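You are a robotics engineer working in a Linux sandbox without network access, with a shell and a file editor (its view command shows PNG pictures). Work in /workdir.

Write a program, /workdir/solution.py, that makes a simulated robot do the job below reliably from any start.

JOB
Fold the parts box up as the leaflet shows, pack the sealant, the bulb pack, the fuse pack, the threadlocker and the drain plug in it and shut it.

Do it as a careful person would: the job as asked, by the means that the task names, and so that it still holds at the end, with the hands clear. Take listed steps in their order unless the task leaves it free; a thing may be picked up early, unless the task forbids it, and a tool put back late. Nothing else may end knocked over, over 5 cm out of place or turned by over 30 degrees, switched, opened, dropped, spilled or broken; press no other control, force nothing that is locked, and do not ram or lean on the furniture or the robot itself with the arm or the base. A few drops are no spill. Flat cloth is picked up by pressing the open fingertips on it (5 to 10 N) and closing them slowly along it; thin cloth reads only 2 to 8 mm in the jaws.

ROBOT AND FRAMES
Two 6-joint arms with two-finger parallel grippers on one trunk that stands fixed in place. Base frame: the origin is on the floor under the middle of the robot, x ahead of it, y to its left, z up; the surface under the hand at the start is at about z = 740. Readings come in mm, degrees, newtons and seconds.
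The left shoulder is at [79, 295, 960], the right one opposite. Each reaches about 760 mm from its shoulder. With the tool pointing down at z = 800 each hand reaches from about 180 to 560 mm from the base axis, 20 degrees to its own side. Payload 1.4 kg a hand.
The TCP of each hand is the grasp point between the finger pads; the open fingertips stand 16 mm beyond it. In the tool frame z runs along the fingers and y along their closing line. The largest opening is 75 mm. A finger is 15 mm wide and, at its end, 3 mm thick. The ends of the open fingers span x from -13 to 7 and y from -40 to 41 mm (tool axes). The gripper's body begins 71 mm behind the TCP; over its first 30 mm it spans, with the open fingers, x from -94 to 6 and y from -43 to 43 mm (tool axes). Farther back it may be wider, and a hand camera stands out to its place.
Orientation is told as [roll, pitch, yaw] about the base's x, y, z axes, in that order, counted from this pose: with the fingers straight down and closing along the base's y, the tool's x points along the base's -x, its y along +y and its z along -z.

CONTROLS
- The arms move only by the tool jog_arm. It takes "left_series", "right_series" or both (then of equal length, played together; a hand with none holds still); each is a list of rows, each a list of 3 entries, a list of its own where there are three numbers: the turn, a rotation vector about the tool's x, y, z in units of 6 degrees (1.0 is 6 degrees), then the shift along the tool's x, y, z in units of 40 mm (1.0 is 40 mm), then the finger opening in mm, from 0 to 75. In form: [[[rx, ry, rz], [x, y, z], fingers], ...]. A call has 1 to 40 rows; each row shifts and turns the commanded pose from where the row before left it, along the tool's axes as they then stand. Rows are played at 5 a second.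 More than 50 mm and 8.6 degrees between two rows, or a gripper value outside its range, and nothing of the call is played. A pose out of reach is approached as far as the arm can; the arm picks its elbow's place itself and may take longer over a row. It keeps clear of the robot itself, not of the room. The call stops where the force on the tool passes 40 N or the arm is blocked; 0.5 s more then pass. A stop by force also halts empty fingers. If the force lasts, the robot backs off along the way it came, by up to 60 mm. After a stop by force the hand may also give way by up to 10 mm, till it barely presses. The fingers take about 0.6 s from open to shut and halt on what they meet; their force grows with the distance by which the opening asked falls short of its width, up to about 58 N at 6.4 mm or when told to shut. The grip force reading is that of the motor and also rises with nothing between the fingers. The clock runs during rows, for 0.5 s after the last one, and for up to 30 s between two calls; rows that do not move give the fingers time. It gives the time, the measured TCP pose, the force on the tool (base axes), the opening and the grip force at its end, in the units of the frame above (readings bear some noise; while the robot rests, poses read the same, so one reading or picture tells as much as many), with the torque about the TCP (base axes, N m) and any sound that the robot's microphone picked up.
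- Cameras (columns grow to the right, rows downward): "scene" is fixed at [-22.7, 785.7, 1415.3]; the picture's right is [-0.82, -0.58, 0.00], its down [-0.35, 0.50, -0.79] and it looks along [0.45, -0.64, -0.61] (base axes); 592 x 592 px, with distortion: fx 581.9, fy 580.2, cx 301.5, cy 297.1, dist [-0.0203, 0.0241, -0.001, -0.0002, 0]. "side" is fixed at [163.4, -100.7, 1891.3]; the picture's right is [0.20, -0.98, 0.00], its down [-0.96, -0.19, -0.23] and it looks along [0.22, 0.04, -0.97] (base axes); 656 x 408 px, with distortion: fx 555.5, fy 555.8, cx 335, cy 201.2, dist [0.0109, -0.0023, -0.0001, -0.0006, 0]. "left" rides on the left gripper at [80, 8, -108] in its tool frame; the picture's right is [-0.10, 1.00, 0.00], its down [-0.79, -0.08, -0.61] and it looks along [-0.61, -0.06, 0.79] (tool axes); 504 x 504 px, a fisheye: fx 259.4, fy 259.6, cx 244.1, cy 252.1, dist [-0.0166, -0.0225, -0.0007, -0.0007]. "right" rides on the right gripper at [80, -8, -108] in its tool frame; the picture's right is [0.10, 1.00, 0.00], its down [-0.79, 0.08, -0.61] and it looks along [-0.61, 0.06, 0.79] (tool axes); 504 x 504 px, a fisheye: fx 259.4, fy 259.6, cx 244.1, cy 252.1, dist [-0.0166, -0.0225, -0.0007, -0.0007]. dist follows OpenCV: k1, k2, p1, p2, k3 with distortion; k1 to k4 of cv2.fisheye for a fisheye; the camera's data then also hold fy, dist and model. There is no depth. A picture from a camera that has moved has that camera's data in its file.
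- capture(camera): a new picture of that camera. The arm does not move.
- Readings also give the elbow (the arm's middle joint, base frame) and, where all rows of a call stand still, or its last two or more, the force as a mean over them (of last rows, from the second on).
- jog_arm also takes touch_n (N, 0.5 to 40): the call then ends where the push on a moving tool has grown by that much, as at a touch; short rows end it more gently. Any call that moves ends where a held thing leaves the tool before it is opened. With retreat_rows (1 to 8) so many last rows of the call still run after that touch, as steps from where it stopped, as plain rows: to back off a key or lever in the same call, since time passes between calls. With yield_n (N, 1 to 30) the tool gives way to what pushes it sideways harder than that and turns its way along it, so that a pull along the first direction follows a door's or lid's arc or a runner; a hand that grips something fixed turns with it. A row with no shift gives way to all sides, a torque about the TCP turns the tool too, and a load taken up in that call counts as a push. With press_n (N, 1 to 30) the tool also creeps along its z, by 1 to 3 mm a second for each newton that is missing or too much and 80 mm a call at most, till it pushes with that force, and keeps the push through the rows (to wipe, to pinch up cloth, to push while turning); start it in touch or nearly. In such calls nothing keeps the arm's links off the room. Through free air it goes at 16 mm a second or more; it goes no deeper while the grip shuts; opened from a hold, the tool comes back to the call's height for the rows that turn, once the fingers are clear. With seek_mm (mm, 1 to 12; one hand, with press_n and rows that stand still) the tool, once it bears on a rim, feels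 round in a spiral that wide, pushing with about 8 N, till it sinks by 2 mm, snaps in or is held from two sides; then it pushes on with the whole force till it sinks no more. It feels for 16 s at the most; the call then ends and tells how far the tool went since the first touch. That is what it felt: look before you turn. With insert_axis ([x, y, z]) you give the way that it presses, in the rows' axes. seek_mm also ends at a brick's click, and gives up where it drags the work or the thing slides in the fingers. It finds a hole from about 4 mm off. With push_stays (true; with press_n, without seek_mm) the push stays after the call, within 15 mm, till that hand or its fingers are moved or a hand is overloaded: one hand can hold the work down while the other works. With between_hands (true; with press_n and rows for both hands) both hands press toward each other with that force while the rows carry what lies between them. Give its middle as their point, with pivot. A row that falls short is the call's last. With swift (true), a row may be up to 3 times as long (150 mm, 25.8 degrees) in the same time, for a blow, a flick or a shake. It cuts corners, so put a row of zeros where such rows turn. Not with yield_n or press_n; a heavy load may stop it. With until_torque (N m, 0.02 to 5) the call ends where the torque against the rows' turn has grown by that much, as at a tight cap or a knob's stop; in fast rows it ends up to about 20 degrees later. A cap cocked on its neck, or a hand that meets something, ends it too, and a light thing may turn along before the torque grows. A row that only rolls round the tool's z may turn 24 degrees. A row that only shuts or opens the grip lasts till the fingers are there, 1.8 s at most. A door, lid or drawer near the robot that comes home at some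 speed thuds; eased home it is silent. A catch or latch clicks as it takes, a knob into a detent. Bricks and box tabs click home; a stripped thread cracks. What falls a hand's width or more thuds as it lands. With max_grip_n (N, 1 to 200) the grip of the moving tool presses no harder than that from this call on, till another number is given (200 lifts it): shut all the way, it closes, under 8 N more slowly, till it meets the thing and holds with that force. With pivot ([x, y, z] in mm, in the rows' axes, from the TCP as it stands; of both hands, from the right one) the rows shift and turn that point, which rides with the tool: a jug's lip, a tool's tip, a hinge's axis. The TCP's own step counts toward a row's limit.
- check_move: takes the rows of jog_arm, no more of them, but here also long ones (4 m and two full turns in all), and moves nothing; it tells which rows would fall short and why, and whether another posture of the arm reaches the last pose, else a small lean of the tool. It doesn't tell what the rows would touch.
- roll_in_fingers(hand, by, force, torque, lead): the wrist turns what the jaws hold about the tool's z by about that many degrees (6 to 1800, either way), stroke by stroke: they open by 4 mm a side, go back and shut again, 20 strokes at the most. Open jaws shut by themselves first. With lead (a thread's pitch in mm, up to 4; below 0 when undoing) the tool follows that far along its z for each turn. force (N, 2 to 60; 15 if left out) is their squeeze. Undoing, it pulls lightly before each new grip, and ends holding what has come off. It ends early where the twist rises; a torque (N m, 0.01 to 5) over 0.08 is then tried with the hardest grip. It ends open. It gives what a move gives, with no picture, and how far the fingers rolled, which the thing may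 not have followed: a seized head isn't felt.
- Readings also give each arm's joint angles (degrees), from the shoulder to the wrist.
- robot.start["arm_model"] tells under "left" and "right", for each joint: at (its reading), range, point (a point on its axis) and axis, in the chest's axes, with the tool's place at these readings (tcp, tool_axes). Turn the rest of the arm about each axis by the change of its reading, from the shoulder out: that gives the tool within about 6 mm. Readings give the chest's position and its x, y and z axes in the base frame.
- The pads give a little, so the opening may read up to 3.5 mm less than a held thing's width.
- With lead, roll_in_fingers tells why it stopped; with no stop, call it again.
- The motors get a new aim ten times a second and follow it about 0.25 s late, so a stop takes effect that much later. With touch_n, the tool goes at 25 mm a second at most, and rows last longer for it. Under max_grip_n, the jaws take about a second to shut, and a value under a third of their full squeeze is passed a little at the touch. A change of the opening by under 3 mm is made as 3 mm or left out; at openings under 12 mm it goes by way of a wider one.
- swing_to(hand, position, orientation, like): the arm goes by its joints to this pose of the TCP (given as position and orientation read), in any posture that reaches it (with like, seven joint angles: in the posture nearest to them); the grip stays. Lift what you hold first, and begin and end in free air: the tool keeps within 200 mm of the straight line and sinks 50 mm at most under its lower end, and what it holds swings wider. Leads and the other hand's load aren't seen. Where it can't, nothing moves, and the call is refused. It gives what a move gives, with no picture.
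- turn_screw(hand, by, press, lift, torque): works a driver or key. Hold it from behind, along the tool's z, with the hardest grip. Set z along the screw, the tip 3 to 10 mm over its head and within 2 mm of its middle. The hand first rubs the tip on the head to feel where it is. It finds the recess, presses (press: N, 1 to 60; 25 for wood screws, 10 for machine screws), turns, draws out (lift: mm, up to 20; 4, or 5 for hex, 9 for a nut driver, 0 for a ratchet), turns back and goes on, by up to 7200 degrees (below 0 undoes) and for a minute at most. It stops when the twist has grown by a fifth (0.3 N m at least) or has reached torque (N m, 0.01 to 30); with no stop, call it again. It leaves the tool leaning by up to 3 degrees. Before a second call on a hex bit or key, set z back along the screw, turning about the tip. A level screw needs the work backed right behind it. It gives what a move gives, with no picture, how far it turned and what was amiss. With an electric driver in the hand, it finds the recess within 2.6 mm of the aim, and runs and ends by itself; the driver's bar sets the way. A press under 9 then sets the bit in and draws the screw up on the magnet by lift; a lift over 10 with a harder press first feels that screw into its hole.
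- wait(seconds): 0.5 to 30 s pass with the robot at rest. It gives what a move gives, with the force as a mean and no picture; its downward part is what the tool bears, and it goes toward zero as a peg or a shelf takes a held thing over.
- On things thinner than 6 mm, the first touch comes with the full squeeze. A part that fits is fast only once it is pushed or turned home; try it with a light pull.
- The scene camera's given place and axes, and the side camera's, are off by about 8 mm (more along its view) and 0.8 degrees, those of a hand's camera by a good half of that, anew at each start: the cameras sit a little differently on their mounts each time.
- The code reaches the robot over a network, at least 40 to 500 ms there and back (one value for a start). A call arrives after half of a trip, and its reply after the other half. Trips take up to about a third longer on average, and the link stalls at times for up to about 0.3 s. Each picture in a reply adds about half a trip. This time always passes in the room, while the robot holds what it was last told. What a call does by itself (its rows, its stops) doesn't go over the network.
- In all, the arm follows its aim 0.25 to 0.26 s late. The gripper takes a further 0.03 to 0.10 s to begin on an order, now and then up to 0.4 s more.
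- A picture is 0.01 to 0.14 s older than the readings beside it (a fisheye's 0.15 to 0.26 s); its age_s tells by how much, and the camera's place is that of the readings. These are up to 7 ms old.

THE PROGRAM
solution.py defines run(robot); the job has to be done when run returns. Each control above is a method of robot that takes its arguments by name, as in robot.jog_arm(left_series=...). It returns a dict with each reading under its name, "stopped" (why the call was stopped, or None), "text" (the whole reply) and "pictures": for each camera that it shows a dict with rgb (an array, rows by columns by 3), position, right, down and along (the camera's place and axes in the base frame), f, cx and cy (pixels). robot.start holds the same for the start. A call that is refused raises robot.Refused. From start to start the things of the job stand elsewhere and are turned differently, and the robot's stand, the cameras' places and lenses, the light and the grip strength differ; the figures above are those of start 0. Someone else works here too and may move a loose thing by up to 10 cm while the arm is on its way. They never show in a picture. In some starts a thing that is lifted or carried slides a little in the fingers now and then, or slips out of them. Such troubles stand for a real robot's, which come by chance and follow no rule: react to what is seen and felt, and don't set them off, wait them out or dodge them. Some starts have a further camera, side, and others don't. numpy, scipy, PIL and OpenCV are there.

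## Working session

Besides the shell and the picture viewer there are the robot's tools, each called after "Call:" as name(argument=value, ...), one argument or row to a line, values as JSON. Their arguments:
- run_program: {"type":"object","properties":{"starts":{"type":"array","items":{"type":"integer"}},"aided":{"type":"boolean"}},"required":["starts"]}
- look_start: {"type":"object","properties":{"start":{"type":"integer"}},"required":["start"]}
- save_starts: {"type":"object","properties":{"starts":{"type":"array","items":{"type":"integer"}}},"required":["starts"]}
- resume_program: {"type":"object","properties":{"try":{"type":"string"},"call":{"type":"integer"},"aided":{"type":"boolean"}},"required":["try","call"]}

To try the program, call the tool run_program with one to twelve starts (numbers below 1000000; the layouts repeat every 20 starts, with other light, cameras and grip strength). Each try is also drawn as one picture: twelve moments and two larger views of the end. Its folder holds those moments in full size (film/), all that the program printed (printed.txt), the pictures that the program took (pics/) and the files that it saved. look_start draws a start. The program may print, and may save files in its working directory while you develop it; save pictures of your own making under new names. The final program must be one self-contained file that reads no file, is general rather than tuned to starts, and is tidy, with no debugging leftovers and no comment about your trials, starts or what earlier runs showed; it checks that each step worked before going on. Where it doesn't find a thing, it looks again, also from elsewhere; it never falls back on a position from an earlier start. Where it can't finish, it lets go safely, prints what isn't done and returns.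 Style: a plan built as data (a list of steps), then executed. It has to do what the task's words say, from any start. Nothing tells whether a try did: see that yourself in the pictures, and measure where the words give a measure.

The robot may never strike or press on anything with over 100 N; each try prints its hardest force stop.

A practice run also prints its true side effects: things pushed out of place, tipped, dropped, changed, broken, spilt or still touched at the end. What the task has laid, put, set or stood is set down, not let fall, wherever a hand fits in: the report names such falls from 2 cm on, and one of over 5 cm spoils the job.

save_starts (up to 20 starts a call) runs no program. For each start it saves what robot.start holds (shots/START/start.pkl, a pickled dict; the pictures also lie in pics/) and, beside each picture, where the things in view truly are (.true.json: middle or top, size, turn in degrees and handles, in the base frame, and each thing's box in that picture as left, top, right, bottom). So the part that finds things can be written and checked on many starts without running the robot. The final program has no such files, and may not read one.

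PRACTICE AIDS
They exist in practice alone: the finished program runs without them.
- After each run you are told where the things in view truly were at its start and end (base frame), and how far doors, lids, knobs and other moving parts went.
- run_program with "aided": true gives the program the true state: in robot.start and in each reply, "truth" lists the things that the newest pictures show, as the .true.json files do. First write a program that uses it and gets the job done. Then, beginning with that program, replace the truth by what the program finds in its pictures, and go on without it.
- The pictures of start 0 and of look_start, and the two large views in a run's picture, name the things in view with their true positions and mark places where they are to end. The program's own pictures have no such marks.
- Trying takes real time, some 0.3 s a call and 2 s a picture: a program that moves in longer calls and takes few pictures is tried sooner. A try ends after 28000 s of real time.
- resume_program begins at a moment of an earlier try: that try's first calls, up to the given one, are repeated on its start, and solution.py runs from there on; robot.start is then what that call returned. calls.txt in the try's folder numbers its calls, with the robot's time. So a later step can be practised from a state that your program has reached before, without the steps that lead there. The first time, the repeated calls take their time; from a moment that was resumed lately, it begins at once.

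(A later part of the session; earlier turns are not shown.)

View /workdir/v/m.png

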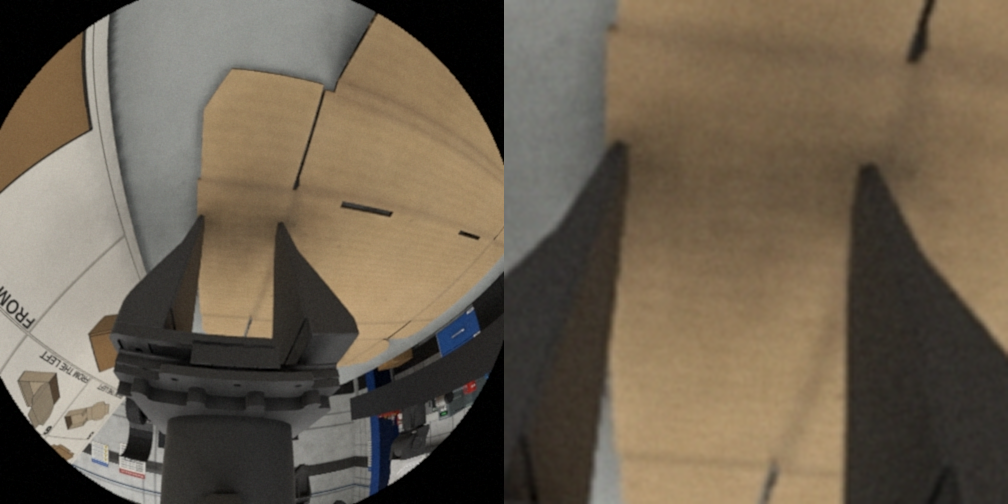

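Call:
resume_program(
  try="084_start21",
  call=183,
  aided=true,
)

```text
start 21: the program ran to its end; ended at 414 s after 1 calls; force stops 1, the hardest at 40 N; side effects: kit box right side is still touched; picture: runs/091_start21/film.png
truly, at the start (base frame, mm): parts box middle [320.0, -111.0, 741.0], turned 9.0 degrees; sealant middle [536.0, -402.0, 751.0], turned 80.0 degrees; parts box inside top [320.0, -110.0, 743.0], turned 9.0 degrees; bulb pack middle [217.0, -377.0, 751.0], turned 62.0 degrees; fuse pack middle [498.0, -258.0, 749.0], turned -137.0 degrees; threadlocker middle [394.0, 454.0, 750.0], turned 131.0 degrees; drain plug middle [405.0, 257.0, 751.0], turned -119.0 degrees; parts box wall top middle [342.0, -248.0, 741.0], turned to -0.0 degrees (shut 90.0, open 0.0); parts box front wall middle [337.0, -218.0, 741.0], turned to -0.0 degrees (shut 90.0, open 0.0); parts box inner wall middle [347.0, -277.0, 741.0], turned to -0.0 degrees (shut 90.0, open 0.0); parts box left front ear middle [211.0, -238.0, 741.0], turned to -0.0 degrees (shut 90.0, open 0.0); parts box back wall middle [302.0, -5.0, 741.0], turned to -0.0 degrees (shut 90.0, open 0.0); parts box lid middle [286.0, 97.0, 741.0], turned to 0.0 degrees (shut 90.0, open 0.0); parts box left lid wing middle [169.0, 81.0, 741.0], turned to 0.0 degrees (shut 90.0, open 0.0); parts box left back ear middle [176.0, -26.0, 741.0], turned to 0.0 degrees (shut 90.0, open 0.0); parts box left side middle [193.0, -132.0, 741.0], turned to 0.0 degrees (shut 90.0, open 0.0)
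truly, at the end (base frame, mm): parts box middle [372.0, -36.0, 744.0], turned -1.0 degrees; sealant middle [539.0, -403.0, 751.0], turned 78.0 degrees; parts box inside top [372.0, -34.0, 745.0], turned -1.0 degrees; bulb pack middle [323.0, -397.0, 751.0], turned -28.0 degrees; fuse pack middle [455.0, -382.0, 749.0], turned -180.0 degrees; threadlocker middle [430.0, 475.0, 750.0], turned 0.0 degrees; drain plug middle [357.0, 416.0, 751.0], turned -117.0 degrees; parts box right side middle [500.0, -37.0, 741.0], turned to 1.1 degrees (shut 90.0, open 0.0); parts box right front ear middle [498.0, -145.0, 742.0], turned to 1.0 degrees (shut 90.0, open 0.0); parts box front wall middle [370.0, -144.0, 744.0], turned to 0.0 degrees (shut 90.0, open 0.0); parts box wall top middle [370.0, -174.0, 744.0], turned to 2.4 degrees (shut 90.0, open 0.0); parts box inner wall middle [370.0, -201.0, 754.0], turned to 20.7 degrees (shut 90.0, open 0.0); parts box right back ear middle [501.0, 70.0, 742.0], turned to 0.6 degrees (shut 90.0, open 0.0); leaflet middle [663.0, -80.0, 873.0], turned -90.0 degrees; parts box back wall middle [373.0, 72.0, 744.0], turned to 0.1 degrees (shut 90.0, open 0.0); parts box lid flap middle [375.0, 274.0, 744.0], turned to -0.0 degrees (shut 90.0, open 0.0)
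truly, parts that move: parts box wall top turns from 90 (shut) to 0 (open) degrees: -0 at the start, -0 to 5.5 on the way, 2.4 at the end; parts box front wall turns from 90 (shut) to 0 (open) degrees: -0 at the start, -0.1 to 0.5 on the way, 0 at the end; parts box inner wall turns from 90 (shut) to 0 (open) degrees: -0 at the start, -0.1 to 49.5 on the way, 20.7 at the end; parts box left front ear turns from 90 (shut) to 0 (open) degrees: -0 at the start, -0 to -0 on the way, 0 at the end; parts box back wall turns from 90 (shut) to 0 (open) degrees: -0 at the start, -0 to 0.5 on the way, 0.1 at the end; parts box lid turns from 90 (shut) to 0 (open) degrees: 0 at the start, -0.1 to 0 on the way, 0 at the end; parts box left lid wing turns from 90 (shut) to 0 (open) degrees: 0 at the start, 0 to 0 on the way, 0 at the end; parts box left back ear turns from 90 (shut) to 0 (open) degrees: 0 at the start, 0 to 0 on the way, 0 at the end
{'right_position': [485.7, -78.8, 752.7], 'right_orientation': [0.7, -14.6, 90.1], 'right_contact_force': [-4.2, -1.6, 28.6], 'right_moment': [-0.13, -0.68, -0.12], 'right_grip_width': 69.4, 'right_finger_force': 0.0} None
```

```bash
cd /workdir; python -c "
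import cv2,glob
a=cv2.imread(glob.glob('runs/091_start21/pics/*_right.png')[0]);b=cv2.resize(a[170:270,155:335],(720,400),interpolation=cv2.INTER_CUBIC)
cv2.imwrite('v/m.png',b)"; cd dev; python - <<'EOF'
from lg import *
for run,calls in(('085_start21',(137,138,147,148)),('083_start2',None),('083_start16',None)):
    L=load2(run)
    for i,(n,k,r) in L.items():
        if n=='jog_arm' and k['at'].startswith('break_crease') and k.get('max_grip_n',200)<100 and 'right_series' in k and abs(r['right_orientation'][2]-90)<9 and r['right_position'][0]>400:
            q=L[i-1][2];print(run,i,q['right_position'],q['right_orientation'],q['right_moment'],'|',r['right_position'],r['right_orientation'],r['right_moment'],r['right_grip_width'],np.round(k['extra']['box'].pose[:2,3],1),[t['centre'] for t in L[i-3][2].get('truth',[]) if t['name']=='parts box'])
EOF
```

```text
085_start21 138 [497.6, -77.2, 756.4] [-2.1, -15.1, 90.2] [-0.14, -0.56, -0.16] | [492.8, -75.8, 755.0] [-2.4, -15.7, 90.4] [-0.2, 0.74, -0.03] 62.4 [372.6 -31.3] [[372.0, -30.0, 742.0]]
085_start21 149 [495.5, -79.7, 756.1] [-2.3, -15.7, 89.6] [-0.11, -0.53, -0.13] | [490.4, -78.2, 754.9] [-2.3, -16.2, 89.7] [-0.21, 0.86, 0.02] 60.8 [371.1 -31.2] [[370.0, -30.0, 742.0]]
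083_start2 108 [499.6, -83.3, 755.5] [0.4, -16.5, 91.0] [-0.13, -0.74, -0.11] | [495.4, -82.5, 754.8] [-0.2, -17.1, 91.2] [-0.24, 0.77, 0.04] 58.2 [375.8 -34.8] [[374.0, -33.0, 742.0]]
083_start16 119 [494.1, -80.4, 756.0] [5.5, -13.5, 83.7] [-0.1, -0.97, -0.02] | [490.7, -79.4, 754.1] [4.9, -14.4, 83.9] [-0.11, 0.37, 0.12] 55.9 [374.2 -15.8] [[373.0, -15.0, 742.0]]
```

View /workdir/v/m.png

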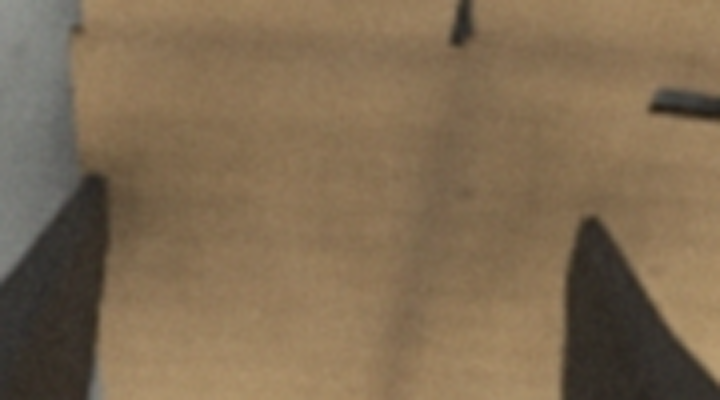

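```bash
cd /workdir/dev; diff <(sed -n '/where the hands truly are/,/moving the arms/p' ../runs/084_start21/solution.py) <(sed -n '/where the hands truly are/,$p' ../src/p45_calib.py) | head; cat > sv2.py <<'EOF'
from sv1 import *
import lib
def go(run):
    A,shots,T=shots_of(run);marks=[];f=lib.sighting
    def sg(shot,box,*c):
        r=f(shot,box,*c);marks.append(shot.arm.name[0] if r else '.');return r
    lib.sighting=sg;t=time.time()
    box=find_blank(shots);e0=box.pose[:2,3]-T.pose[:2,3];ok=calibrate(list(A.values()),shots,box);lib.sighting=f
    m=''.join(marks);print(run,np.round(e0),' '.join(m[i:i+20] for i in range(40,len(m),20)),'ok',[sum(s.arm is a for s in ok) for a in A.values()],np.round(box.pose[:2,3]-T.pose[:2,3],1),f'{time.time()-t:.0f}s')
    return A
if __name__=='__main__':
  for p in sys.argv[1:]:
    for d in sorted(glob.glob('/workdir/runs/'+p+'*')): go(d.split('/')[-1])
EOF
python sv2.py 085 087 083 081; sed -n '40,62p' ../runs/084_start21/calls.txt | awk '{printf "%s:%s%s ",$1,$2,substr($4,1,1)}'; echo;  sed -n '40,62p' ../runs/085_start21/calls.txt | awk '{printf "%s:%s%s ",$1,$2,substr($4,1,1)}'
```

```text
60,1040d59
< # ---------------------------------------------------------------- moving the arms
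<         """Finds the flat blank, learns from it where the hands truly are, and finds all the rest."""
<         shots = []
<         for places in (TOUR, SECOND_TOUR):
<             shots += self.tour(places)
<             box = find_blank(shots)
<             if len(calibrate(list(self.arms.values()), shots, box)) >= 0.6 * len(shots):
<                 break
<         else:
085_start20 [  2. -10.] llllllllllrrrrrrrrrr llllllllllrrrrrrrrrr ok [10, 10] [ 0.2 -1. ] 11s
085_start21 [16. -6.] rrrrrrrrrrllllllllll rrrrrrrrrrllllllllll ok [10, 10] [ 0.1 -1.6] 10s
087_start21 [16. -6.] rrrrrrrrrrllllllllll rrrrrrrrrrllllllllll ok [10, 10] [ 0.  -1.5] 10s
083_start14 [ 5. -2.] rrrrrrrrrrllllllllll rrrrrrrrrrllllllllll ok [10, 10] [-0.5 -0.7] 10s
083_start16 [6. 9.] llllllllllrrrrrrrrrr llllllllllrrrrrrrrrr ok [10, 10] [ 0.5 -0.1] 11s
083_start18 [-4.  0.] llllll..llrrrrrr..rr llllllllllrrrrrrrrrr ok [10, 10] [-0.1 -0.6] 10s
083_start19 [-15.  -5.] rrrrrrrrrrllllllllll rrrrrrrrrrllllllllll ok [10, 10] [1.1 0. ] 11s
083_start2 [10.  0.] rrrrrrrrrrllllllllll rrrrrrrrrrllllllllll ok [10, 10] [ 0.4 -0.6] 11s
083_start4 [-2.  6.] rrrrrrrrrrllllllllll rrrrrrrrrrllllllllll ok [10, 10] [ 1.4 -0.1] 11s
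081_start12 [6. 1.] llllllllllrrrrrrrrrr llllllllllrrrrrrrrrr ok [10, 10] [-0.8 -0.4] 11s
081_start13 [2. 0.] llllllllllrrrrrrrrrr llllllllllrrrrrrrrrr ok [10, 10] [-0.1  0.1] 11s
081_start18 [-4.  0.] llllll..llrrrrrrr.rr llllllllllrrrrrrrrrr ok [10, 10] [-0.  -0.6] 11s
081_start7 [-1.  8.] rrrrrrrrrrllllllllll rrrrrrrrrrllllllllll ok [10, 10] [ 0.1 -0.4] 11s
081_start8 [2. 1.] .lllllllllrrrrrrrrrr .lllllllllrrrrrrrrrr ok [9, 10] [-1.7 -0.3] 10s
081_start9 [ 4. -4.] rrrrrrrrrrllllllllll rrrrrrrrrrllllllllll ok [10, 10] [-0.5  1.2] 11s
40:100.2c 41:105.3j 42:105.5c 43:138.5j 44:142.3j 45:142.5c 46:143.9j 47:145.0j 48:146.1j 49:147.2j 50:148.2j 51:151.5j 52:153.1j 53:156.1j 54:157.2j 55:158.0j 56:158.9j 57:159.8j 58:160.7j 59:162.6j 60:164.3j 61:164.5c 62:172.6j 
40:100.0c 41:105.0j 42:105.2c 43:138.2j 44:142.0j 45:142.2c 46:143.6j 47:144.7j 48:145.8j 49:146.8j 50:147.9j 51:151.2j 52:152.8j 53:155.8j 54:156.8j 55:157.7j 56:158.6j 57:159.5j 58:160.4j 59:162.3j 60:164.0j 61:164.2c 62:172.4j 
```

```bash
cd /workdir/dev; cat > sy1.py <<'EOF'
from lg import *
import os
for p in sys.argv[1:]:
  for d in sorted(glob.glob('/workdir/runs/'+p+'*')):
    if not os.path.exists(d+'/log2.pkl'): continue
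    run=d.split('/')[-1];L=load2(run);seg={h:[] for h in SIDE};o=[]
    def flush():
        for h,v in seg.items():
            if v:
                m=np.median(v,0);o.append(f"{h[0]}{len(v)}:{norm(m[:3]):.1f}/{norm(m[3:]):.1f}");v.clear()
    for i,(n,k,r) in L.items():
        if n=='capture':
            h=k['camera'];a=arms_of(k)[h];aim=k['extra']['arms'][h]['aim']
            if not k['extra']['arms'][h]['lean'].any() and i>44: D=inverse(aim)@a.pose;seg[h].append([*D[:3,3],*turn_of(D[:3,:3])])
        elif r.get('stopped') or any('out of reach' in x for x in r): flush();o.append(f"|{i} {'L'*('left_series' in k)}{'R'*('right_series' in k)} {'force' if 'force on' in (r.get('stopped') or '') else 'left' if 'left the' in (r.get('stopped') or '') else 'other'}|")
    flush();print(run,*o)
EOF
python sy1.py 081 083 085 087
```

```text
081_start12 l23:0.9/0.1 r38:2.0/0.1 |422 R left| l12:1.0/0.1 r12:2.6/0.2
081_start13 l35:2.1/0.1 r41:2.6/0.2
081_start18 l48:2.7/0.2 r26:1.3/0.1
081_start7 l13:2.5/0.2 r30:1.0/0.1 |303 R left| l19:3.0/1.7 r24:2.5/0.4
081_start8 l35:1.5/0.3 r39:0.8/0.2
081_start9 l35:1.4/0.2 r50:1.4/0.1
083_start14 l15:0.9/0.3 r28:1.3/0.1 |319 R left| l18:3.0/1.3 r17:2.2/0.1
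083_start16 l13:2.0/0.1 r29:1.0/0.1 |304 R left| |307 R left| l19:4.1/1.7 r16:2.1/0.2
083_start18 l5:1.8/0.2 r5:1.4/0.1 |73 R left| l39:2.2/0.1 r41:1.4/0.2
083_start19 l15:0.3/0.2 r24:1.6/0.2 |261 R left| |264 R left| l18:4.0/1.4 r16:1.8/0.1
083_start2 l39:1.7/0.2 r40:0.3/0.2
083_start4 l9:1.3/0.1 r12:0.4/0.1 |180 R force| l6:1.1/0.3 r13:7.2/2.7 |299 R left| l18:3.1/1.4 r16:2.2/0.3
085_start20 l15:1.8/0.1 r28:0.5/0.2 |321 R left| l13:2.3/1.2 r14:0.7/0.0
085_start21 l20:1.3/0.2 r34:0.8/0.1 |387 L force| l16:2.2/0.8 r12:7.2/1.3
087_start21 l4:1.4/0.2 r9:1.6/0.2
```

```bash
cd /workdir/dev; grep -n "aim_anew\|swing_to" *.py ../src/*.py | grep -v "^e[0-9]" | cut -c1-170; cat > e91.py <<'EOF'
from ed import *
sub('p4','''        self.sent = read_pose(reply, name)
        self.aim = self.pose
''','''        self.sent = read_pose(reply, name)              # the commanded pose, from which the next row starts
        self.adrift = False                             # since a stop, that pose is only roughly known
        self.aim = self.pose
''')
cut('p4','''        if reply["stopped"]:                            # the robot now''','''    def move(self, paths''','''        halted = list(self.arms.values() if reply["stopped"] else queues if short else ())
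        pressing = {arm: arm.sent for arm in halted if arm not in queues and arm.lean.any()}
        for arm in halted:                              # the robot now aims them at about where they are
            arm.sent, arm.adrift = read_pose(reply, arm.name), True
            if not reply["stopped"]:
                self.aim_anew(arm)
        for arm, wanted in pressing.items():
            self.play({arm: arm.way_back(wanted, arm.opening)})
        return reply["stopped"] or short

    def aim_anew(self, arm):
        """Has the robot aim a free arm at just where it is, so that the next rows start from a known pose."""
        reply = self.robot.wait(seconds=0.5)
        with suppress(self.robot.Refused):
            self.note(self.robot.swing_to(hand=arm.name, position=reply[arm.name + "_position"],
                                          orientation=reply[arm.name + "_orientation"]))
            arm.sent, arm.adrift = read_pose(reply, arm.name), False

''')
sub('p5','''        opening = arm.opening if way.opening is None else way.opening
        route =''','''        if arm.adrift:
            self.hands.aim_anew(arm)
        opening = arm.opening if way.opening is None else way.opening
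        route =''')
sub('p6','''        wide, tight = min(75, span + 7), span - 3''','''        wide, tight = min(75, span + 9), span - 3''')
EOF
python e91.py; grep -n "class Fake" -A22 lib.py | cut -c1-220
```

```text
../src/p4_motion.py:147:                self.aim_anew(arm, reply)
../src/p4_motion.py:150:    def aim_anew(self, arm, reply):
../src/p4_motion.py:154:            self.robot.swing_to(hand=arm.name, position=reply[arm.name + "_position"],
35:class Fake:
36-    fake=True
37-    class Refused(Exception): pass
38-    def __init__(s,i):
39-        s.start=pickle.load(open(f'/workdir/shots/{i}/start.pkl','rb'));s.T={h:read_pose(s.start,h) for h in SIDE};s.g={h:75 for h in SIDE};s.t=0
40-    def rep(s):
41-        r={'stopped':None,'text':'','clock':s.t,'pictures':s.start['pictures'],'truth':[]}
42-        for h in SIDE: r.update({h+'_position':s.T[h][:3,3],h+'_orientation':Rotation.from_matrix(s.T[h][:3,:3]@FINGERS_DOWN).as_euler('xyz',degrees=True),h+'_contact_force':[0,0,0],h+'_grip_width':s.g[h],h+'_finger_f
43-        return r
44-    def jog_arm(s,**k):
45-        for h in SIDE:
46-            for t,p,g in k.get(h+'_series',[]): s.T[h]=s.T[h]@frame(turn(np.array(t)*6),np.array(p)*40);s.g[h]=g
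47-        s.t+=.9+.2*len(k.get('left_series') or k['right_series'])
48-        return s.rep()
49-    def capture(s,camera): return s.rep()
50-    def wait(s,seconds): return s.rep()
51-def checked(bench):
52-    """offline: wanted poses stand for the true ones; prints tight places"""
53-    H=bench.hands;mv=H.move;import traceback
54-    def move(paths,*a,**k):
55-        for arm,ways in paths.items():
56-            o=H.other(arm);ob=arm_balls(o.side,joints_for(o.side,o.aim)[0],o.opening);A=arm.aim;g=arm.opening;worst={}
57-            for w in ways:
```

```bash
cd /workdir/dev; python - <<'EOF'
from ed import *
sub('p6','span + 9','span + 7')
sub('/workdir/dev/dj.py',"        job.hold=getattr","        for a in job.bench.arms.values(): a.__dict__.setdefault('adrift',True)\n        job.hold=getattr")
EOF
grep -n "^\[[789]\]\|^\[1[01]\]" ../runs/083_start4/notes.txt; ./use.sh dev ",resume=('083_start4',186),stop=11,finish=False"
```

```text
22:[7] @161 t455 lift the near wing [372, -26] -1
25:[8] @172 t487 lift the near side [364, -30] -1
29:[9] @185 t519 fold up the near side [374, -24] 0
32:[10] @209 t583 turn in the far back ear [375, -26] 0
34:[11] @226 t639 turn in the near back ear [376, -32] 0
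3 solution.py
```

```bash
cd /workdir/dev; ./use.sh dev ",resume=('083_start4',185),stop=11,finish=False"
```

```text
3 solution.py
```

Call:
resume_program(
  try="083_start4",
  call=185,
  aided=true,
)

```text
start 4: the program ran to its end; ended at 641 s after 45 calls; force stops 1, the hardest at 40 N; side effects: kit box front is still touched; picture: runs/092_start4/film.png
truly, at the start (base frame, mm): parts box middle [482.0, 3.0, 741.0], turned -2.0 degrees; sealant middle [426.0, -310.0, 751.0], turned -28.0 degrees; parts box inside top [482.0, 5.0, 743.0], turned -2.0 degrees; bulb pack middle [319.0, -212.0, 751.0], turned -124.0 degrees; fuse pack middle [498.0, -396.0, 749.0], turned 148.0 degrees; threadlocker middle [237.0, 324.0, 750.0], turned -104.0 degrees; drain plug middle [349.0, 532.0, 751.0], turned -120.0 degrees; parts box left back ear middle [358.0, 115.0, 741.0], turned to 0.0 degrees (shut 90.0, open 0.0); parts box left lid wing middle [372.0, 222.0, 741.0], turned to 0.0 degrees (shut 90.0, open 0.0); parts box left side middle [354.0, 7.0, 741.0], turned to 0.0 degrees (shut 90.0, open 0.0); parts box left front ear middle [351.0, -100.0, 741.0], turned to -0.0 degrees (shut 90.0, open 0.0); parts box back wall middle [486.0, 111.0, 741.0], turned to -0.0 degrees (shut 90.0, open 0.0); parts box lid middle [489.0, 214.0, 741.0], turned to 0.0 degrees (shut 90.0, open 0.0); parts box inner wall middle [477.0, -164.0, 741.0], turned to -0.0 degrees (shut 90.0, open 0.0); parts box wall top middle [478.0, -135.0, 741.0], turned to -0.0 degrees (shut 90.0, open 0.0); parts box front wall middle [479.0, -105.0, 741.0], turned to -0.0 degrees (shut 90.0, open 0.0)
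truly, at the end (base frame, mm): parts box middle [375.0, -29.0, 742.0], turned 1.0 degrees; sealant middle [429.0, -444.0, 751.0], turned -25.0 degrees; parts box inside top [375.0, -27.0, 743.0], turned 1.0 degrees; bulb pack middle [323.0, -386.0, 751.0], turned -180.0 degrees; fuse pack middle [498.0, -396.0, 749.0], turned 148.0 degrees; threadlocker middle [304.0, 427.0, 750.0], turned -180.0 degrees; drain plug middle [349.0, 532.0, 751.0], turned -120.0 degrees; parts box wall top middle [377.0, -167.0, 741.0], turned to 0.3 degrees (shut 90.0, open 0.0); parts box front wall middle [377.0, -137.0, 741.0], turned to -0.0 degrees (shut 90.0, open 0.0); parts box inner wall middle [378.0, -194.0, 752.0], turned to 23.6 degrees (shut 90.0, open 0.0); parts box right back ear middle [445.0, 53.0, 767.0], turned to 86.0 degrees (shut 90.0, open 0.0); parts box left front ear middle [259.0, -131.0, 770.0], turned to -39.3 degrees (shut 90.0, open 0.0); parts box back wall middle [374.0, 80.0, 742.0], turned to -0.0 degrees (shut 90.0, open 0.0); parts box right side middle [476.0, -27.0, 768.0], turned to 91.9 degrees (shut 90.0, open 0.0); parts box right front ear middle [496.0, -128.0, 769.0], turned to -40.0 degrees (shut 90.0, open 0.0); parts box left side middle [276.0, -30.0, 768.0], turned to 94.9 degrees (shut 90.0, open 0.0)
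truly, parts that move: parts box left back ear turns from 90 (shut) to 0 (open) degrees: 0 at the start, -71.9 to 0 on the way, -40.7 at the end; parts box left lid wing turns from 90 (shut) to 0 (open) degrees: 0 at the start, 0 to 43.7 on the way, 17.9 at the end; parts box left side turns from 90 (shut) to 0 (open) degrees: 0 at the start, 0 to 158.9 on the way, 94.9 at the end; parts box left front ear turns from 90 (shut) to 0 (open) degrees: -0 at the start, -69.6 to -0 on the way, -39.3 at the end; parts box back wall turns from 90 (shut) to 0 (open) degrees: -0 at the start, -0.8 to -0 on the way, -0 at the end; parts box lid turns from 90 (shut) to 0 (open) degrees: 0 at the start, 0 to 0 on the way, 0 at the end; parts box inner wall turns from 90 (shut) to 0 (open) degrees: -0 at the start, -0 to 53.2 on the way, 23.6 at the end; parts box wall top turns from 90 (shut) to 0 (open) degrees: -0 at the start, -0.3 to 2.8 on the way, 0.3 at the end
fails [] left [] t 640
```

```bash
cd /workdir/dev; python sy1.py 092; cat ../runs/092_start4/notes.txt; python - <<'EOF'
from lg import *
L=load2('092_start4')
for i,(n,k,r) in L.items():
    if n=='swing_to': h=k['hand'];print(i,h,k['position'],k['orientation'],r[h+'_position'],r[h+'_orientation'],r['clock']-L[i-1][2]['clock'],r['stopped'])
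EOF
```

```text
092_start4 l3:0.9/0.1 r3:1.2/0.3
[9] @185 t0 fold up the near side [374, -24] 0
     scores [66, 27]
  #213 ok 128/0.98 NS96(95) NFE-38(-39) NBE-40(-41)
[10] @213 t587 turn in the far back ear [375, -27] 1
  #230 ok 168/0.99 FBE86(86)
187 right [364.0, -53.4, 910.0] [1.5, -17.0, 68.4] [364.4, -53.5, 909.0] [1.5, -17.0, 68.4] 1.2000000000000455 None
190 left [329.0, 328.9, 958.3] [0.1, 3.2, 3.1] [329.3, 328.6, 958.1] [0.0, 3.2, 3.0] 1.2000000000000455 None
```

```bash
cd /workdir/dev; ./use.sh dev
```

```text
3 solution.py
```

Call:
run_program(
  starts=[20,21,23,25,30,31],
  aided=true,
)

```text
start 20: the program ran to its end; ended at 1351 s after 662 calls; force stops 2, the hardest at 40 N; side effects: kit drain plug was dropped, not set down; drain plug was let fall 8 cm into its place; picture: runs/093_start20/film.png
truly, at the start (base frame, mm): parts box middle [379.0, 64.0, 741.0], turned 3.0 degrees; sealant middle [486.0, -310.0, 751.0], turned 105.0 degrees; parts box inside top [379.0, 66.0, 743.0], turned 3.0 degrees; bulb pack middle [421.0, -202.0, 751.0], turned 12.0 degrees; fuse pack middle [570.0, -216.0, 749.0], turned -45.0 degrees; threadlocker middle [594.0, 478.0, 750.0], turned -70.0 degrees; drain plug middle [497.0, 384.0, 751.0], turned 11.0 degrees; parts box wall top middle [387.0, -74.0, 741.0], turned to -0.0 degrees (shut 90.0, open 0.0); parts box inner wall middle [388.0, -103.0, 741.0], turned to -0.0 degrees (shut 90.0, open 0.0); parts box left front ear middle [257.0, -50.0, 741.0], turned to -0.0 degrees (shut 90.0, open 0.0); parts box front wall middle [385.0, -44.0, 741.0], turned to -0.0 degrees (shut 90.0, open 0.0); parts box left side middle [251.0, 57.0, 741.0], turned to 0.0 degrees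 (shut 90.0, open 0.0); parts box lid flap middle [362.0, 373.0, 741.0], turned to 0.0 degrees (shut 90.0, open 0.0); parts box right front ear middle [513.0, -36.0, 741.0], turned to -0.0 degrees (shut 90.0, open 0.0); parts box right side middle [507.0, 71.0, 741.0], turned to 0.0 degrees (shut 90.0, open 0.0); parts box left back ear middle [245.0, 164.0, 741.0], turned to 0.0 degrees (shut 90.0, open 0.0)
truly, at the end (base frame, mm): parts box middle [374.0, -41.0, 741.0], turned -1.0 degrees; sealant middle [361.0, 14.0, 754.0], turned 179.0 degrees; parts box inside top [374.0, -39.0, 743.0], turned -1.0 degrees; bulb pack middle [378.0, -62.0, 754.0], turned 89.0 degrees; fuse pack middle [323.0, -60.0, 752.0], turned -1.0 degrees; threadlocker middle [429.0, -20.0, 753.0], turned 89.0 degrees; drain plug middle [502.0, 382.0, 750.0], turned -177.0 degrees; parts box lid flap middle [379.0, 257.0, 761.0], turned to 61.0 degrees (shut 90.0, open 0.0); parts box left lid wing middle [283.0, 175.0, 762.0], turned to 97.0 degrees (shut 90.0, open 0.0); parts box wall top middle [372.0, -120.0, 795.0], turned to 89.7 degrees (shut 90.0, open 0.0); parts box lid middle [377.0, 170.0, 742.0], turned to -0.0 degrees (shut 90.0, open 0.0); parts box front wall middle [372.0, -123.0, 768.0], turned to 89.5 degrees (shut 90.0, open 0.0); parts box left front ear middle [300.0, -118.0, 768.0], turned to 89.6 degrees (shut 90.0, open 0.0); parts box right lid wing middle [471.0, 172.0, 762.0], turned to 98.6 degrees (shut 90.0, open 0.0); parts box inner wall middle [372.0, -116.0, 768.0], turned to 89.5 degrees (shut 90.0, open 0.0); parts box right front ear middle [444.0, -121.0, 768.0], turned to 89.6 degrees (shut 90.0, open 0.0)
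truly, parts that move: parts box wall top turns from 90 (shut) to 0 (open) degrees: -0 at the start, -0 to 98 on the way, 89.7 at the end; parts box inner wall turns from 90 (shut) to 0 (open) degrees: -0 at the start, -0 to 111.2 on the way, 89.5 at the end; parts box left front ear turns from 90 (shut) to 0 (open) degrees: -0 at the start, -67.9 to 151.3 on the way, 89.6 at the end; parts box front wall turns from 90 (shut) to 0 (open) degrees: -0 at the start, -0.1 to 90.5 on the way, 89.5 at the end; parts box left side turns from 90 (shut) to 0 (open) degrees: 0 at the start, 0 to 159.2 on the way, 90.1 at the end; parts box lid flap turns from 90 (shut) to 0 (open) degrees: 0 at the start, 0 to 112 on the way, 61 at the end; parts box right front ear turns from 90 (shut) to 0 (open) degrees: -0 at the start, -69.7 to 151.1 on the way, 89.6 at the end; parts box right side turns from 90 (shut) to 0 (open) degrees: 0 at the start, 0 to 159.3 on the way, 90.2 at the end
fails [3, 24, 25, 25, 25, 25, 25] left pack the drain plug t 1351

start 21: the program ran to its end; ended at 1234 s after 581 calls; force stops 0; side effects: none; picture: runs/093_start21/film.png
truly, at the start (base frame, mm): parts box middle [320.0, -111.0, 741.0], turned 9.0 degrees; sealant middle [536.0, -402.0, 751.0], turned 80.0 degrees; parts box inside top [320.0, -110.0, 743.0], turned 9.0 degrees; bulb pack middle [217.0, -377.0, 751.0], turned 62.0 degrees; fuse pack middle [498.0, -258.0, 749.0], turned -137.0 degrees; threadlocker middle [394.0, 454.0, 750.0], turned 131.0 degrees; drain plug middle [405.0, 257.0, 751.0], turned -119.0 degrees; parts box wall top middle [342.0, -248.0, 741.0], turned to -0.0 degrees (shut 90.0, open 0.0); parts box front wall middle [337.0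, -218.0, 741.0], turned to -0.0 degrees (shut 90.0, open 0.0); parts box inner wall middle [347.0, -277.0, 741.0], turned to -0.0 degrees (shut 90.0, open 0.0); parts box left front ear middle [211.0, -238.0, 741.0], turned to -0.0 degrees (shut 90.0, open 0.0); parts box back wall middle [302.0, -5.0, 741.0], turned to -0.0 degrees (shut 90.0, open 0.0); parts box lid middle [286.0, 97.0, 741.0], turned to 0.0 degrees (shut 90.0, open 0.0); parts box left lid wing middle [169.0, 81.0, 741.0], turned to 0.0 degrees (shut 90.0, open 0.0); parts box left back ear middle [176.0, -26.0, 741.0], turned to 0.0 degrees (shut 90.0, open 0.0); parts box left side middle [193.0, -132.0, 741.0], turned to 0.0 degrees (shut 90.0, open 0.0)
truly, at the end (base frame, mm): parts box middle [378.0, -16.0, 741.0], turned -1.0 degrees; bulb pack middle [386.0, -39.0, 754.0], turned 89.0 degrees; fuse pack middle [336.0, -39.0, 752.0], turned -177.0 degrees; threadlocker middle [433.0, 6.0, 753.0], turned 89.0 degrees; drain plug middle [333.0, 3.0, 754.0], turned 179.0 degrees; parts box wall top middle [377.0, -95.0, 795.0], turned to 89.0 degrees (shut 90.0, open 0.0); parts box front wall middle [377.0, -98.0, 768.0], turned to 89.5 degrees (shut 90.0, open 0.0); parts box left front ear middle [305.0, -94.0, 768.0], turned to 89.6 degrees (shut 90.0, open 0.0); parts box inner wall middle [377.0, -91.0, 769.0], turned to 90.2 degrees (shut 90.0, open 0.0); parts box lid flap middle [377.0, -86.0, 772.0], turned to 87.4 degrees (shut 90.0, open 0.0); parts box right front ear middle [449.0, -96.0, 768.0], turned to 89.6 degrees (shut 90.0, open 0.0); parts box left back ear middle [307.0, 63.0, 768.0], turned to 89.5 degrees (shut 90.0, open 0.0); parts box back wall middle [380.0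, 67.0, 768.0], turned to 87.6 degrees (shut 90.0, open 0.0); parts box right back ear middle [451.0, 61.0, 768.0], turned to 89.5 degrees (shut 90.0, open 0.0); parts box lid middle [379.0, -9.0, 794.0], turned to 92.3 degrees (shut 90.0, open 0.0); parts box left lid wing middle [284.0, -11.0, 774.0], turned to 95.7 degrees (shut 90.0, open 0.0)
truly, parts that move: parts box wall top turns from 90 (shut) to 0 (open) degrees: -0 at the start, -0 to 97.3 on the way, 89 at the end; parts box front wall turns from 90 (shut) to 0 (open) degrees: -0 at the start, -0.1 to 90.5 on the way, 89.5 at the end; parts box inner wall turns from 90 (shut) to 0 (open) degrees: -0 at the start, -0.1 to 111.4 on the way, 90.2 at the end; parts box left front ear turns from 90 (shut) to 0 (open) degrees: -0 at the start, -70.3 to 151 on the way, 89.6 at the end; parts box back wall turns from 90 (shut) to 0 (open) degrees: -0 at the start, -0.8 to 87.6 on the way, 87.6 at the end; parts box lid turns from 90 (shut) to 0 (open) degrees: 0 at the start, -0.3 to 92.3 on the way, 92.3 at the end; parts box left lid wing turns from 90 (shut) to 0 (open) degrees: 0 at the start, 0 to 172 on the way, 95.7 at the end; parts box left back ear turns from 90 (shut) to 0 (open) degrees: 0 at the start, -71.4 to 155.7 on the way, 89.5 at the end
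fails [24] left [] t 1234

start 23: the program ran to its end; ended at 1098 s after 518 calls; force stops 0; side effects: none; picture: runs/093_start23/film.png
truly, at the start (base frame, mm): parts box middle [343.0, -167.0, 741.0], turned 3.0 degrees; sealant middle [563.0, -510.0, 751.0], turned 130.0 degrees; parts box inside top [343.0, -165.0, 743.0], turned 3.0 degrees; bulb pack middle [400.0, -453.0, 751.0], turned -69.0 degrees; fuse pack middle [684.0, -387.0, 749.0], turned 164.0 degrees; threadlocker middle [479.0, 202.0, 750.0], turned 177.0 degrees; drain plug middle [560.0, 269.0, 751.0], turned 148.0 degrees; parts box inner wall middle [350.0, -334.0, 741.0], turned to -0.0 degrees (shut 90.0, open 0.0); parts box wall top middle [349.0, -305.0, 741.0], turned to -0.0 degrees (shut 90.0, open 0.0); parts box front wall middle [348.0, -275.0, 741.0], turned to -0.0 degrees (shut 90.0, open 0.0); parts box right front ear middle [476.0, -269.0, 741.0], turned to -0.0 degrees (shut 90.0, open 0.0); parts box left front ear middle [220.0, -280.0, 741.0], turned to -0.0 degrees (shut 90.0, open 0.0); parts box right side middle [471.0, -161.0, 741.0], turned to 0.0 degrees (shut 90.0, open 0.0); parts box left side middle [215.0, -172.0, 741.0], turned to 0.0 degrees (shut 90.0, open 0.0); parts box lid flap middle [330.0, 143.0, 741.0], turned to 0.0 degrees (shut 90.0, open 0.0); parts box back wall middle [338.0, -59.0, 741.0], turned to -0.0 degrees (shut 90.0, open 0.0)
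truly, at the end (base frame, mm): parts box middle [373.0, -27.0, 741.0], turned -2.0 degrees; sealant middle [360.0, 30.0, 754.0], turned 178.0 degrees; parts box inside top [373.0, -25.0, 743.0], turned -2.0 degrees; bulb pack middle [377.0, -47.0, 754.0], turned 88.0 degrees; fuse pack middle [323.0, -45.0, 752.0], turned 178.0 degrees; threadlocker middle [430.0, -8.0, 753.0], turned 88.0 degrees; drain plug middle [327.0, -6.0, 754.0], turned 117.0 degrees; parts box wall top middle [370.0, -105.0, 795.0], turned to 89.2 degrees (shut 90.0, open 0.0); parts box front wall middle [370.0, -108.0, 768.0], turned to 89.5 degrees (shut 90.0, open 0.0); parts box left front ear middle [298.0, -102.0, 768.0], turned to 89.6 degrees (shut 90.0, open 0.0); parts box inner wall middle [370.0, -101.0, 769.0], turned to 90.1 degrees (shut 90.0, open 0.0); parts box lid flap middle [370.0, -97.0, 772.0], turned to 87.4 degrees (shut 90.0, open 0.0); parts box right front ear middle [442.0, -108.0, 768.0], turned to 89.6 degrees (shut 90.0, open 0.0); parts box left back ear middle [304.0, 55.0, 768.0], turned to 89.5 degrees (shut 90.0, open 0.0); parts box back wall middle [376.0, 56.0, 768.0], turned to 87.6 degrees (shut 90.0, open 0.0); parts box lid middle [373.0, -19.0, 795.0], turned to 92.3 degrees (shut 90.0, open 0.0)
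truly, parts that move: parts box inner wall turns from 90 (shut) to 0 (open) degrees: -0 at the start, -0 to 110.5 on the way, 90.1 at the end; parts box wall top turns from 90 (shut) to 0 (open) degrees: -0 at the start, -0 to 97.4 on the way, 89.2 at the end; parts box front wall turns from 90 (shut) to 0 (open) degrees: -0 at the start, -0.1 to 90.5 on the way, 89.5 at the end; parts box right front ear turns from 90 (shut) to 0 (open) degrees: -0 at the start, -68.2 to 151.4 on the way, 89.6 at the end; parts box left front ear turns from 90 (shut) to 0 (open) degrees: -0 at the start, -66.9 to 151.1 on the way, 89.6 at the end; parts box right side turns from 90 (shut) to 0 (open) degrees: 0 at the start, 0 to 158.9 on the way, 90.6 at the end; parts box left side turns from 90 (shut) to 0 (open) degrees: 0 at the start, 0 to 158.8 on the way, 90 at the end; parts box lid flap turns from 90 (shut) to 0 (open) degrees: 0 at the start, 0 to 108.8 on the way, 87.4 at the end
fails [] left [] t 1098

start 25: the program ran to its end; ended at 1293 s after 605 calls; force stops 1, the hardest at 40 N; side effects: none; picture: runs/093_start25/film.png
truly, at the start (base frame, mm): parts box middle [446.0, 86.0, 741.0], turned 23.0 degrees; sealant middle [748.0, -242.0, 751.0], turned -82.0 degrees; parts box inside top [445.0, 87.0, 743.0], turned 23.0 degrees; bulb pack middle [456.0, -261.0, 751.0], turned -22.0 degrees; fuse pack middle [652.0, -153.0, 749.0], turned -112.0 degrees; threadlocker middle [724.0, 477.0, 750.0], turned 104.0 degrees; drain plug middle [539.0, 408.0, 751.0], turned -82.0 degrees; parts box back wall middle [403.0, 185.0, 741.0], turned to -0.0 degrees (shut 90.0, open 0.0); parts box left back ear middle [286.0, 135.0, 741.0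], turned to 0.0 degrees (shut 90.0, open 0.0); parts box lid middle [363.0, 280.0, 741.0], turned to 0.0 degrees (shut 90.0, open 0.0); parts box left lid wing middle [254.0, 237.0, 741.0], turned to 0.0 degrees (shut 90.0, open 0.0); parts box left side middle [328.0, 36.0, 741.0], turned to 0.0 degrees (shut 90.0, open 0.0); parts box right back ear middle [521.0, 235.0, 741.0], turned to 0.0 degrees (shut 90.0, open 0.0); parts box right lid wing middle [470.0, 329.0, 741.0], turned to 0.0 degrees (shut 90.0, open 0.0); parts box lid flap middle [324.0, 371.0, 741.0], turned to 0.0 degrees (shut 90.0, open 0.0); parts box right side middle [564.0, 136.0, 741.0], turned to 0.0 degrees (shut 90.0, open 0.0)
truly, at the end (base frame, mm): parts box middle [374.0, -33.0, 741.0], turned -2.0 degrees; sealant middle [360.0, 24.0, 754.0], turned 0.0 degrees; parts box inside top [374.0, -31.0, 743.0], turned -2.0 degrees; bulb pack middle [378.0, -52.0, 754.0], turned 89.0 degrees; fuse pack middle [324.0, -52.0, 752.0], turned 179.0 degrees; threadlocker middle [429.0, -12.0, 753.0], turned 89.0 degrees; drain plug middle [329.0, -15.0, 754.0], turned -137.0 degrees; parts box wall top middle [372.0, -111.0, 795.0], turned to 88.6 degrees (shut 90.0, open 0.0); parts box front wall middle [372.0, -115.0, 768.0], turned to 89.5 degrees (shut 90.0, open 0.0); parts box left front ear middle [300.0, -109.0, 768.0], turned to 89.6 degrees (shut 90.0, open 0.0); parts box inner wall middle [372.0, -108.0, 769.0], turned to 90.6 degrees (shut 90.0, open 0.0); parts box lid flap middle [372.0, -103.0, 772.0], turned to 87.4 degrees (shut 90.0, open 0.0); parts box right front ear middle [444.0, -113.0, 768.0], turned to 89.6 degrees (shut 90.0, open 0.0); parts box left back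 ear middle [304.0, 48.0, 768.0], turned to 89.5 degrees (shut 90.0, open 0.0); parts box back wall middle [376.0, 50.0, 768.0], turned to 87.6 degrees (shut 90.0, open 0.0); parts box lid middle [374.0, -26.0, 795.0], turned to 92.3 degrees (shut 90.0, open 0.0)
truly, parts that move: parts box back wall turns from 90 (shut) to 0 (open) degrees: -0 at the start, -1 to 87.6 on the way, 87.6 at the end; parts box left back ear turns from 90 (shut) to 0 (open) degrees: 0 at the start, -72.6 to 155.4 on the way, 89.5 at the end; parts box lid turns from 90 (shut) to 0 (open) degrees: 0 at the start, -0.4 to 92.3 on the way, 92.3 at the end; parts box left lid wing turns from 90 (shut) to 0 (open) degrees: 0 at the start, 0 to 172 on the way, 95.1 at the end; parts box left side turns from 90 (shut) to 0 (open) degrees: 0 at the start, 0 to 159.1 on the way, 90.1 at the end; parts box right back ear turns from 90 (shut) to 0 (open) degrees: 0 at the start, -73.4 to 155.6 on the way, 89.1 at the end; parts box right lid wing turns from 90 (shut) to 0 (open) degrees: 0 at the start, 0 to 172 on the way, 97.5 at the end; parts box lid flap turns from 90 (shut) to 0 (open) degrees: 0 at the start, 0 to 111.9 on the way, 87.4 at the end
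fails [3, 8] left [] t 1293

start 30: the program ran to its end; ended at 1169 s after 544 calls; force stops 1, the hardest at 40 N; side effects: none; picture: runs/093_start30/film.png
truly, at the start (base frame, mm): parts box middle [468.0, -142.0, 741.0], turned 26.0 degrees; sealant middle [396.0, -414.0, 751.0], turned 17.0 degrees; parts box inside top [468.0, -140.0, 743.0], turned 26.0 degrees; bulb pack middle [552.0, -448.0, 751.0], turned 150.0 degrees; fuse pack middle [702.0, -467.0, 749.0], turned 85.0 degrees; threadlocker middle [547.0, 233.0, 750.0], turned -17.0 degrees; drain plug middle [670.0, 329.0, 751.0], turned -179.0 degrees; parts box left lid wing middle [269.0, 1.0, 741.0], turned to 0.0 degrees (shut 90.0, open 0.0); parts box lid middle [377.0, 49.0, 741.0], turned to 0.0 degrees (shut 90.0, open 0.0); parts box lid flap middle [334.0, 137.0, 741.0], turned to 0.0 degrees (shut 90.0, open 0.0); parts box left back ear middle [306.0, -100.0, 741.0], turned to 0.0 degrees (shut 90.0, open 0.0); parts box back wall middle [421.0, -44.0, 741.0], turned to -0.0 degrees (shut 90.0, open 0.0); parts box right lid wing middle [481.0, 103.0, 741.0], turned to 0.0 degrees (shut 90.0, open 0.0); parts box left side middle [353.0, -197.0, 741.0], turned to 0.0 degrees (shut 90.0, open 0.0); parts box right back ear middle [537.0, 11.0, 741.0], turned to 0.0 degrees (shut 90.0, open 0.0); parts box left front ear middle [400.0, -294.0, 741.0], turned to -0.0 degrees (shut 90.0, open 0.0)
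truly, at the end (base frame, mm): parts box middle [373.0, -23.0, 741.0], turned -1.0 degrees; sealant middle [362.0, 33.0, 754.0], turned -1.0 degrees; parts box inside top [373.0, -22.0, 743.0], turned -1.0 degrees; bulb pack middle [379.0, -44.0, 754.0], turned -91.0 degrees; fuse pack middle [323.0, -44.0, 752.0], turned 180.0 degrees; threadlocker middle [428.0, -36.0, 753.0], turned -92.0 degrees; drain plug middle [329.0, -5.0, 754.0], turned 88.0 degrees; parts box wall top middle [371.0, -102.0, 795.0], turned to 89.5 degrees (shut 90.0, open 0.0); parts box front wall middle [371.0, -105.0, 768.0], turned to 89.5 degrees (shut 90.0, open 0.0); parts box left front ear middle [299.0, -100.0, 768.0], turned to 89.6 degrees (shut 90.0, open 0.0); parts box inner wall middle [372.0, -98.0, 769.0], turned to 89.8 degrees (shut 90.0, open 0.0); parts box lid flap middle [372.0, -94.0, 772.0], turned to 87.4 degrees (shut 90.0, open 0.0); parts box right front ear middle [443.0, -104.0, 768.0], turned to 89.6 degrees (shut 90.0, open 0.0); parts box left back ear middle [303.0, 57.0, 768.0], turned to 89.5 degrees (shut 90.0, open 0.0); parts box back wall middle [375.0, 59.0, 768.0], turned to 87.6 degrees (shut 90.0, open 0.0); parts box right back ear middle [447.0, 53.0, 768.0], turned to 89.5 degrees (shut 90.0, open 0.0)
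truly, parts that move: parts box left lid wing turns from 90 (shut) to 0 (open) degrees: 0 at the start, 0 to 172 on the way, 95.3 at the end; parts box lid turns from 90 (shut) to 0 (open) degrees: 0 at the start, -0.4 to 92.3 on the way, 92.3 at the end; parts box lid flap turns from 90 (shut) to 0 (open) degrees: 0 at the start, 0 to 107.4 on the way, 87.4 at the end; parts box left back ear turns from 90 (shut) to 0 (open) degrees: 0 at the start, -71.7 to 156 on the way, 89.5 at the end; parts box back wall turns from 90 (shut) to 0 (open) degrees: -0 at the start, -1.6 to 87.6 on the way, 87.6 at the end; parts box right lid wing turns from 90 (shut) to 0 (open) degrees: 0 at the start, 0 to 172 on the way, 97.1 at the end; parts box left side turns from 90 (shut) to 0 (open) degrees: 0 at the start, 0 to 158.8 on the way, 90 at the end; parts box right back ear turns from 90 (shut) to 0 (open) degrees: 0 at the start, -72.4 to 155.3 on the way, 89.5 at the end
fails [3, 4] left [] t 1169

start 31: the program ran to its end; ended at 1174 s after 517 calls; force stops 0; side effects: none; picture: runs/093_start31/film.png
truly, at the start (base frame, mm): parts box middle [433.0, 45.0, 741.0], turned 29.0 degrees; sealant middle [704.0, -301.0, 751.0], turned 166.0 degrees; parts box inside top [432.0, 46.0, 743.0], turned 29.0 degrees; bulb pack middle [315.0, -259.0, 751.0], turned 129.0 degrees; fuse pack middle [591.0, -386.0, 749.0], turned 58.0 degrees; threadlocker middle [343.0, 450.0, 750.0], turned -27.0 degrees; drain plug middle [463.0, 432.0, 751.0], turned 25.0 degrees; parts box back wall middle [379.0, 139.0, 741.0], turned to -0.0 degrees (shut 90.0, open 0.0); parts box lid middle [329.0, 229.0, 741.0], turned to 0.0 degrees (shut 90.0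, open 0.0); parts box left back ear middle [268.0, 75.0, 741.0], turned to 0.0 degrees (shut 90.0, open 0.0); parts box left lid wing middle [225.0, 174.0, 741.0], turned to 0.0 degrees (shut 90.0, open 0.0); parts box right lid wing middle [429.0, 289.0, 741.0], turned to 0.0 degrees (shut 90.0, open 0.0); parts box right back ear middle [491.0, 201.0, 741.0], turned to 0.0 degrees (shut 90.0, open 0.0); parts box lid flap middle [280.0, 315.0, 741.0], turned to 0.0 degrees (shut 90.0, open 0.0); parts box left side middle [321.0, -18.0, 741.0], turned to 0.0 degrees (shut 90.0, open 0.0); parts box right side middle [544.0, 108.0, 741.0], turned to 0.0 degrees (shut 90.0, open 0.0)
truly, at the end (base frame, mm): parts box middle [370.0, -36.0, 741.0], turned -1.0 degrees; sealant middle [360.0, 21.0, 754.0], turned -180.0 degrees; parts box inside top [370.0, -34.0, 743.0], turned -1.0 degrees; bulb pack middle [375.0, -53.0, 754.0], turned -91.0 degrees; fuse pack middle [319.0, -55.0, 752.0], turned 180.0 degrees; threadlocker middle [423.0, -50.0, 753.0], turned -90.0 degrees; drain plug middle [324.0, -16.0, 754.0], turned -90.0 degrees; parts box wall top middle [369.0, -114.0, 795.0], turned to 88.3 degrees (shut 90.0, open 0.0); parts box front wall middle [369.0, -118.0, 768.0], turned to 89.5 degrees (shut 90.0, open 0.0); parts box left front ear middle [297.0, -113.0, 768.0], turned to 89.6 degrees (shut 90.0, open 0.0); parts box inner wall middle [369.0, -110.0, 769.0], turned to 91.0 degrees (shut 90.0, open 0.0); parts box lid flap middle [369.0, -106.0, 772.0], turned to 87.3 degrees (shut 90.0, open 0.0); parts box right front ear middle [441.0, -115.0, 768.0], turned to 89.6 degrees (shut 90.0, open 0.0); parts box back wall middle [371.0, 47.0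, 768.0], turned to 87.6 degrees (shut 90.0, open 0.0); parts box left back ear middle [298.0, 44.0, 768.0], turned to 89.5 degrees (shut 90.0, open 0.0); parts box lid middle [370.0, -29.0, 795.0], turned to 92.3 degrees (shut 90.0, open 0.0)
truly, parts that move: parts box back wall turns from 90 (shut) to 0 (open) degrees: -0 at the start, -1.1 to 87.6 on the way, 87.6 at the end; parts box lid turns from 90 (shut) to 0 (open) degrees: 0 at the start, -0.4 to 92.3 on the way, 92.3 at the end; parts box left back ear turns from 90 (shut) to 0 (open) degrees: 0 at the start, -71.9 to 155.3 on the way, 89.5 at the end; parts box left lid wing turns from 90 (shut) to 0 (open) degrees: 0 at the start, 0 to 172 on the way, 95.4 at the end; parts box right lid wing turns from 90 (shut) to 0 (open) degrees: 0 at the start, 0 to 172 on the way, 97.6 at the end; parts box right back ear turns from 90 (shut) to 0 (open) degrees: 0 at the start, -73.1 to 155.2 on the way, 89 at the end; parts box lid flap turns from 90 (shut) to 0 (open) degrees: 0 at the start, 0 to 115.1 on the way, 87.3 at the end; parts box left side turns from 90 (shut) to 0 (open) degrees: 0 at the start, 0 to 158.9 on the way, 89.3 at the end
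fails [] left [] t 1174
```

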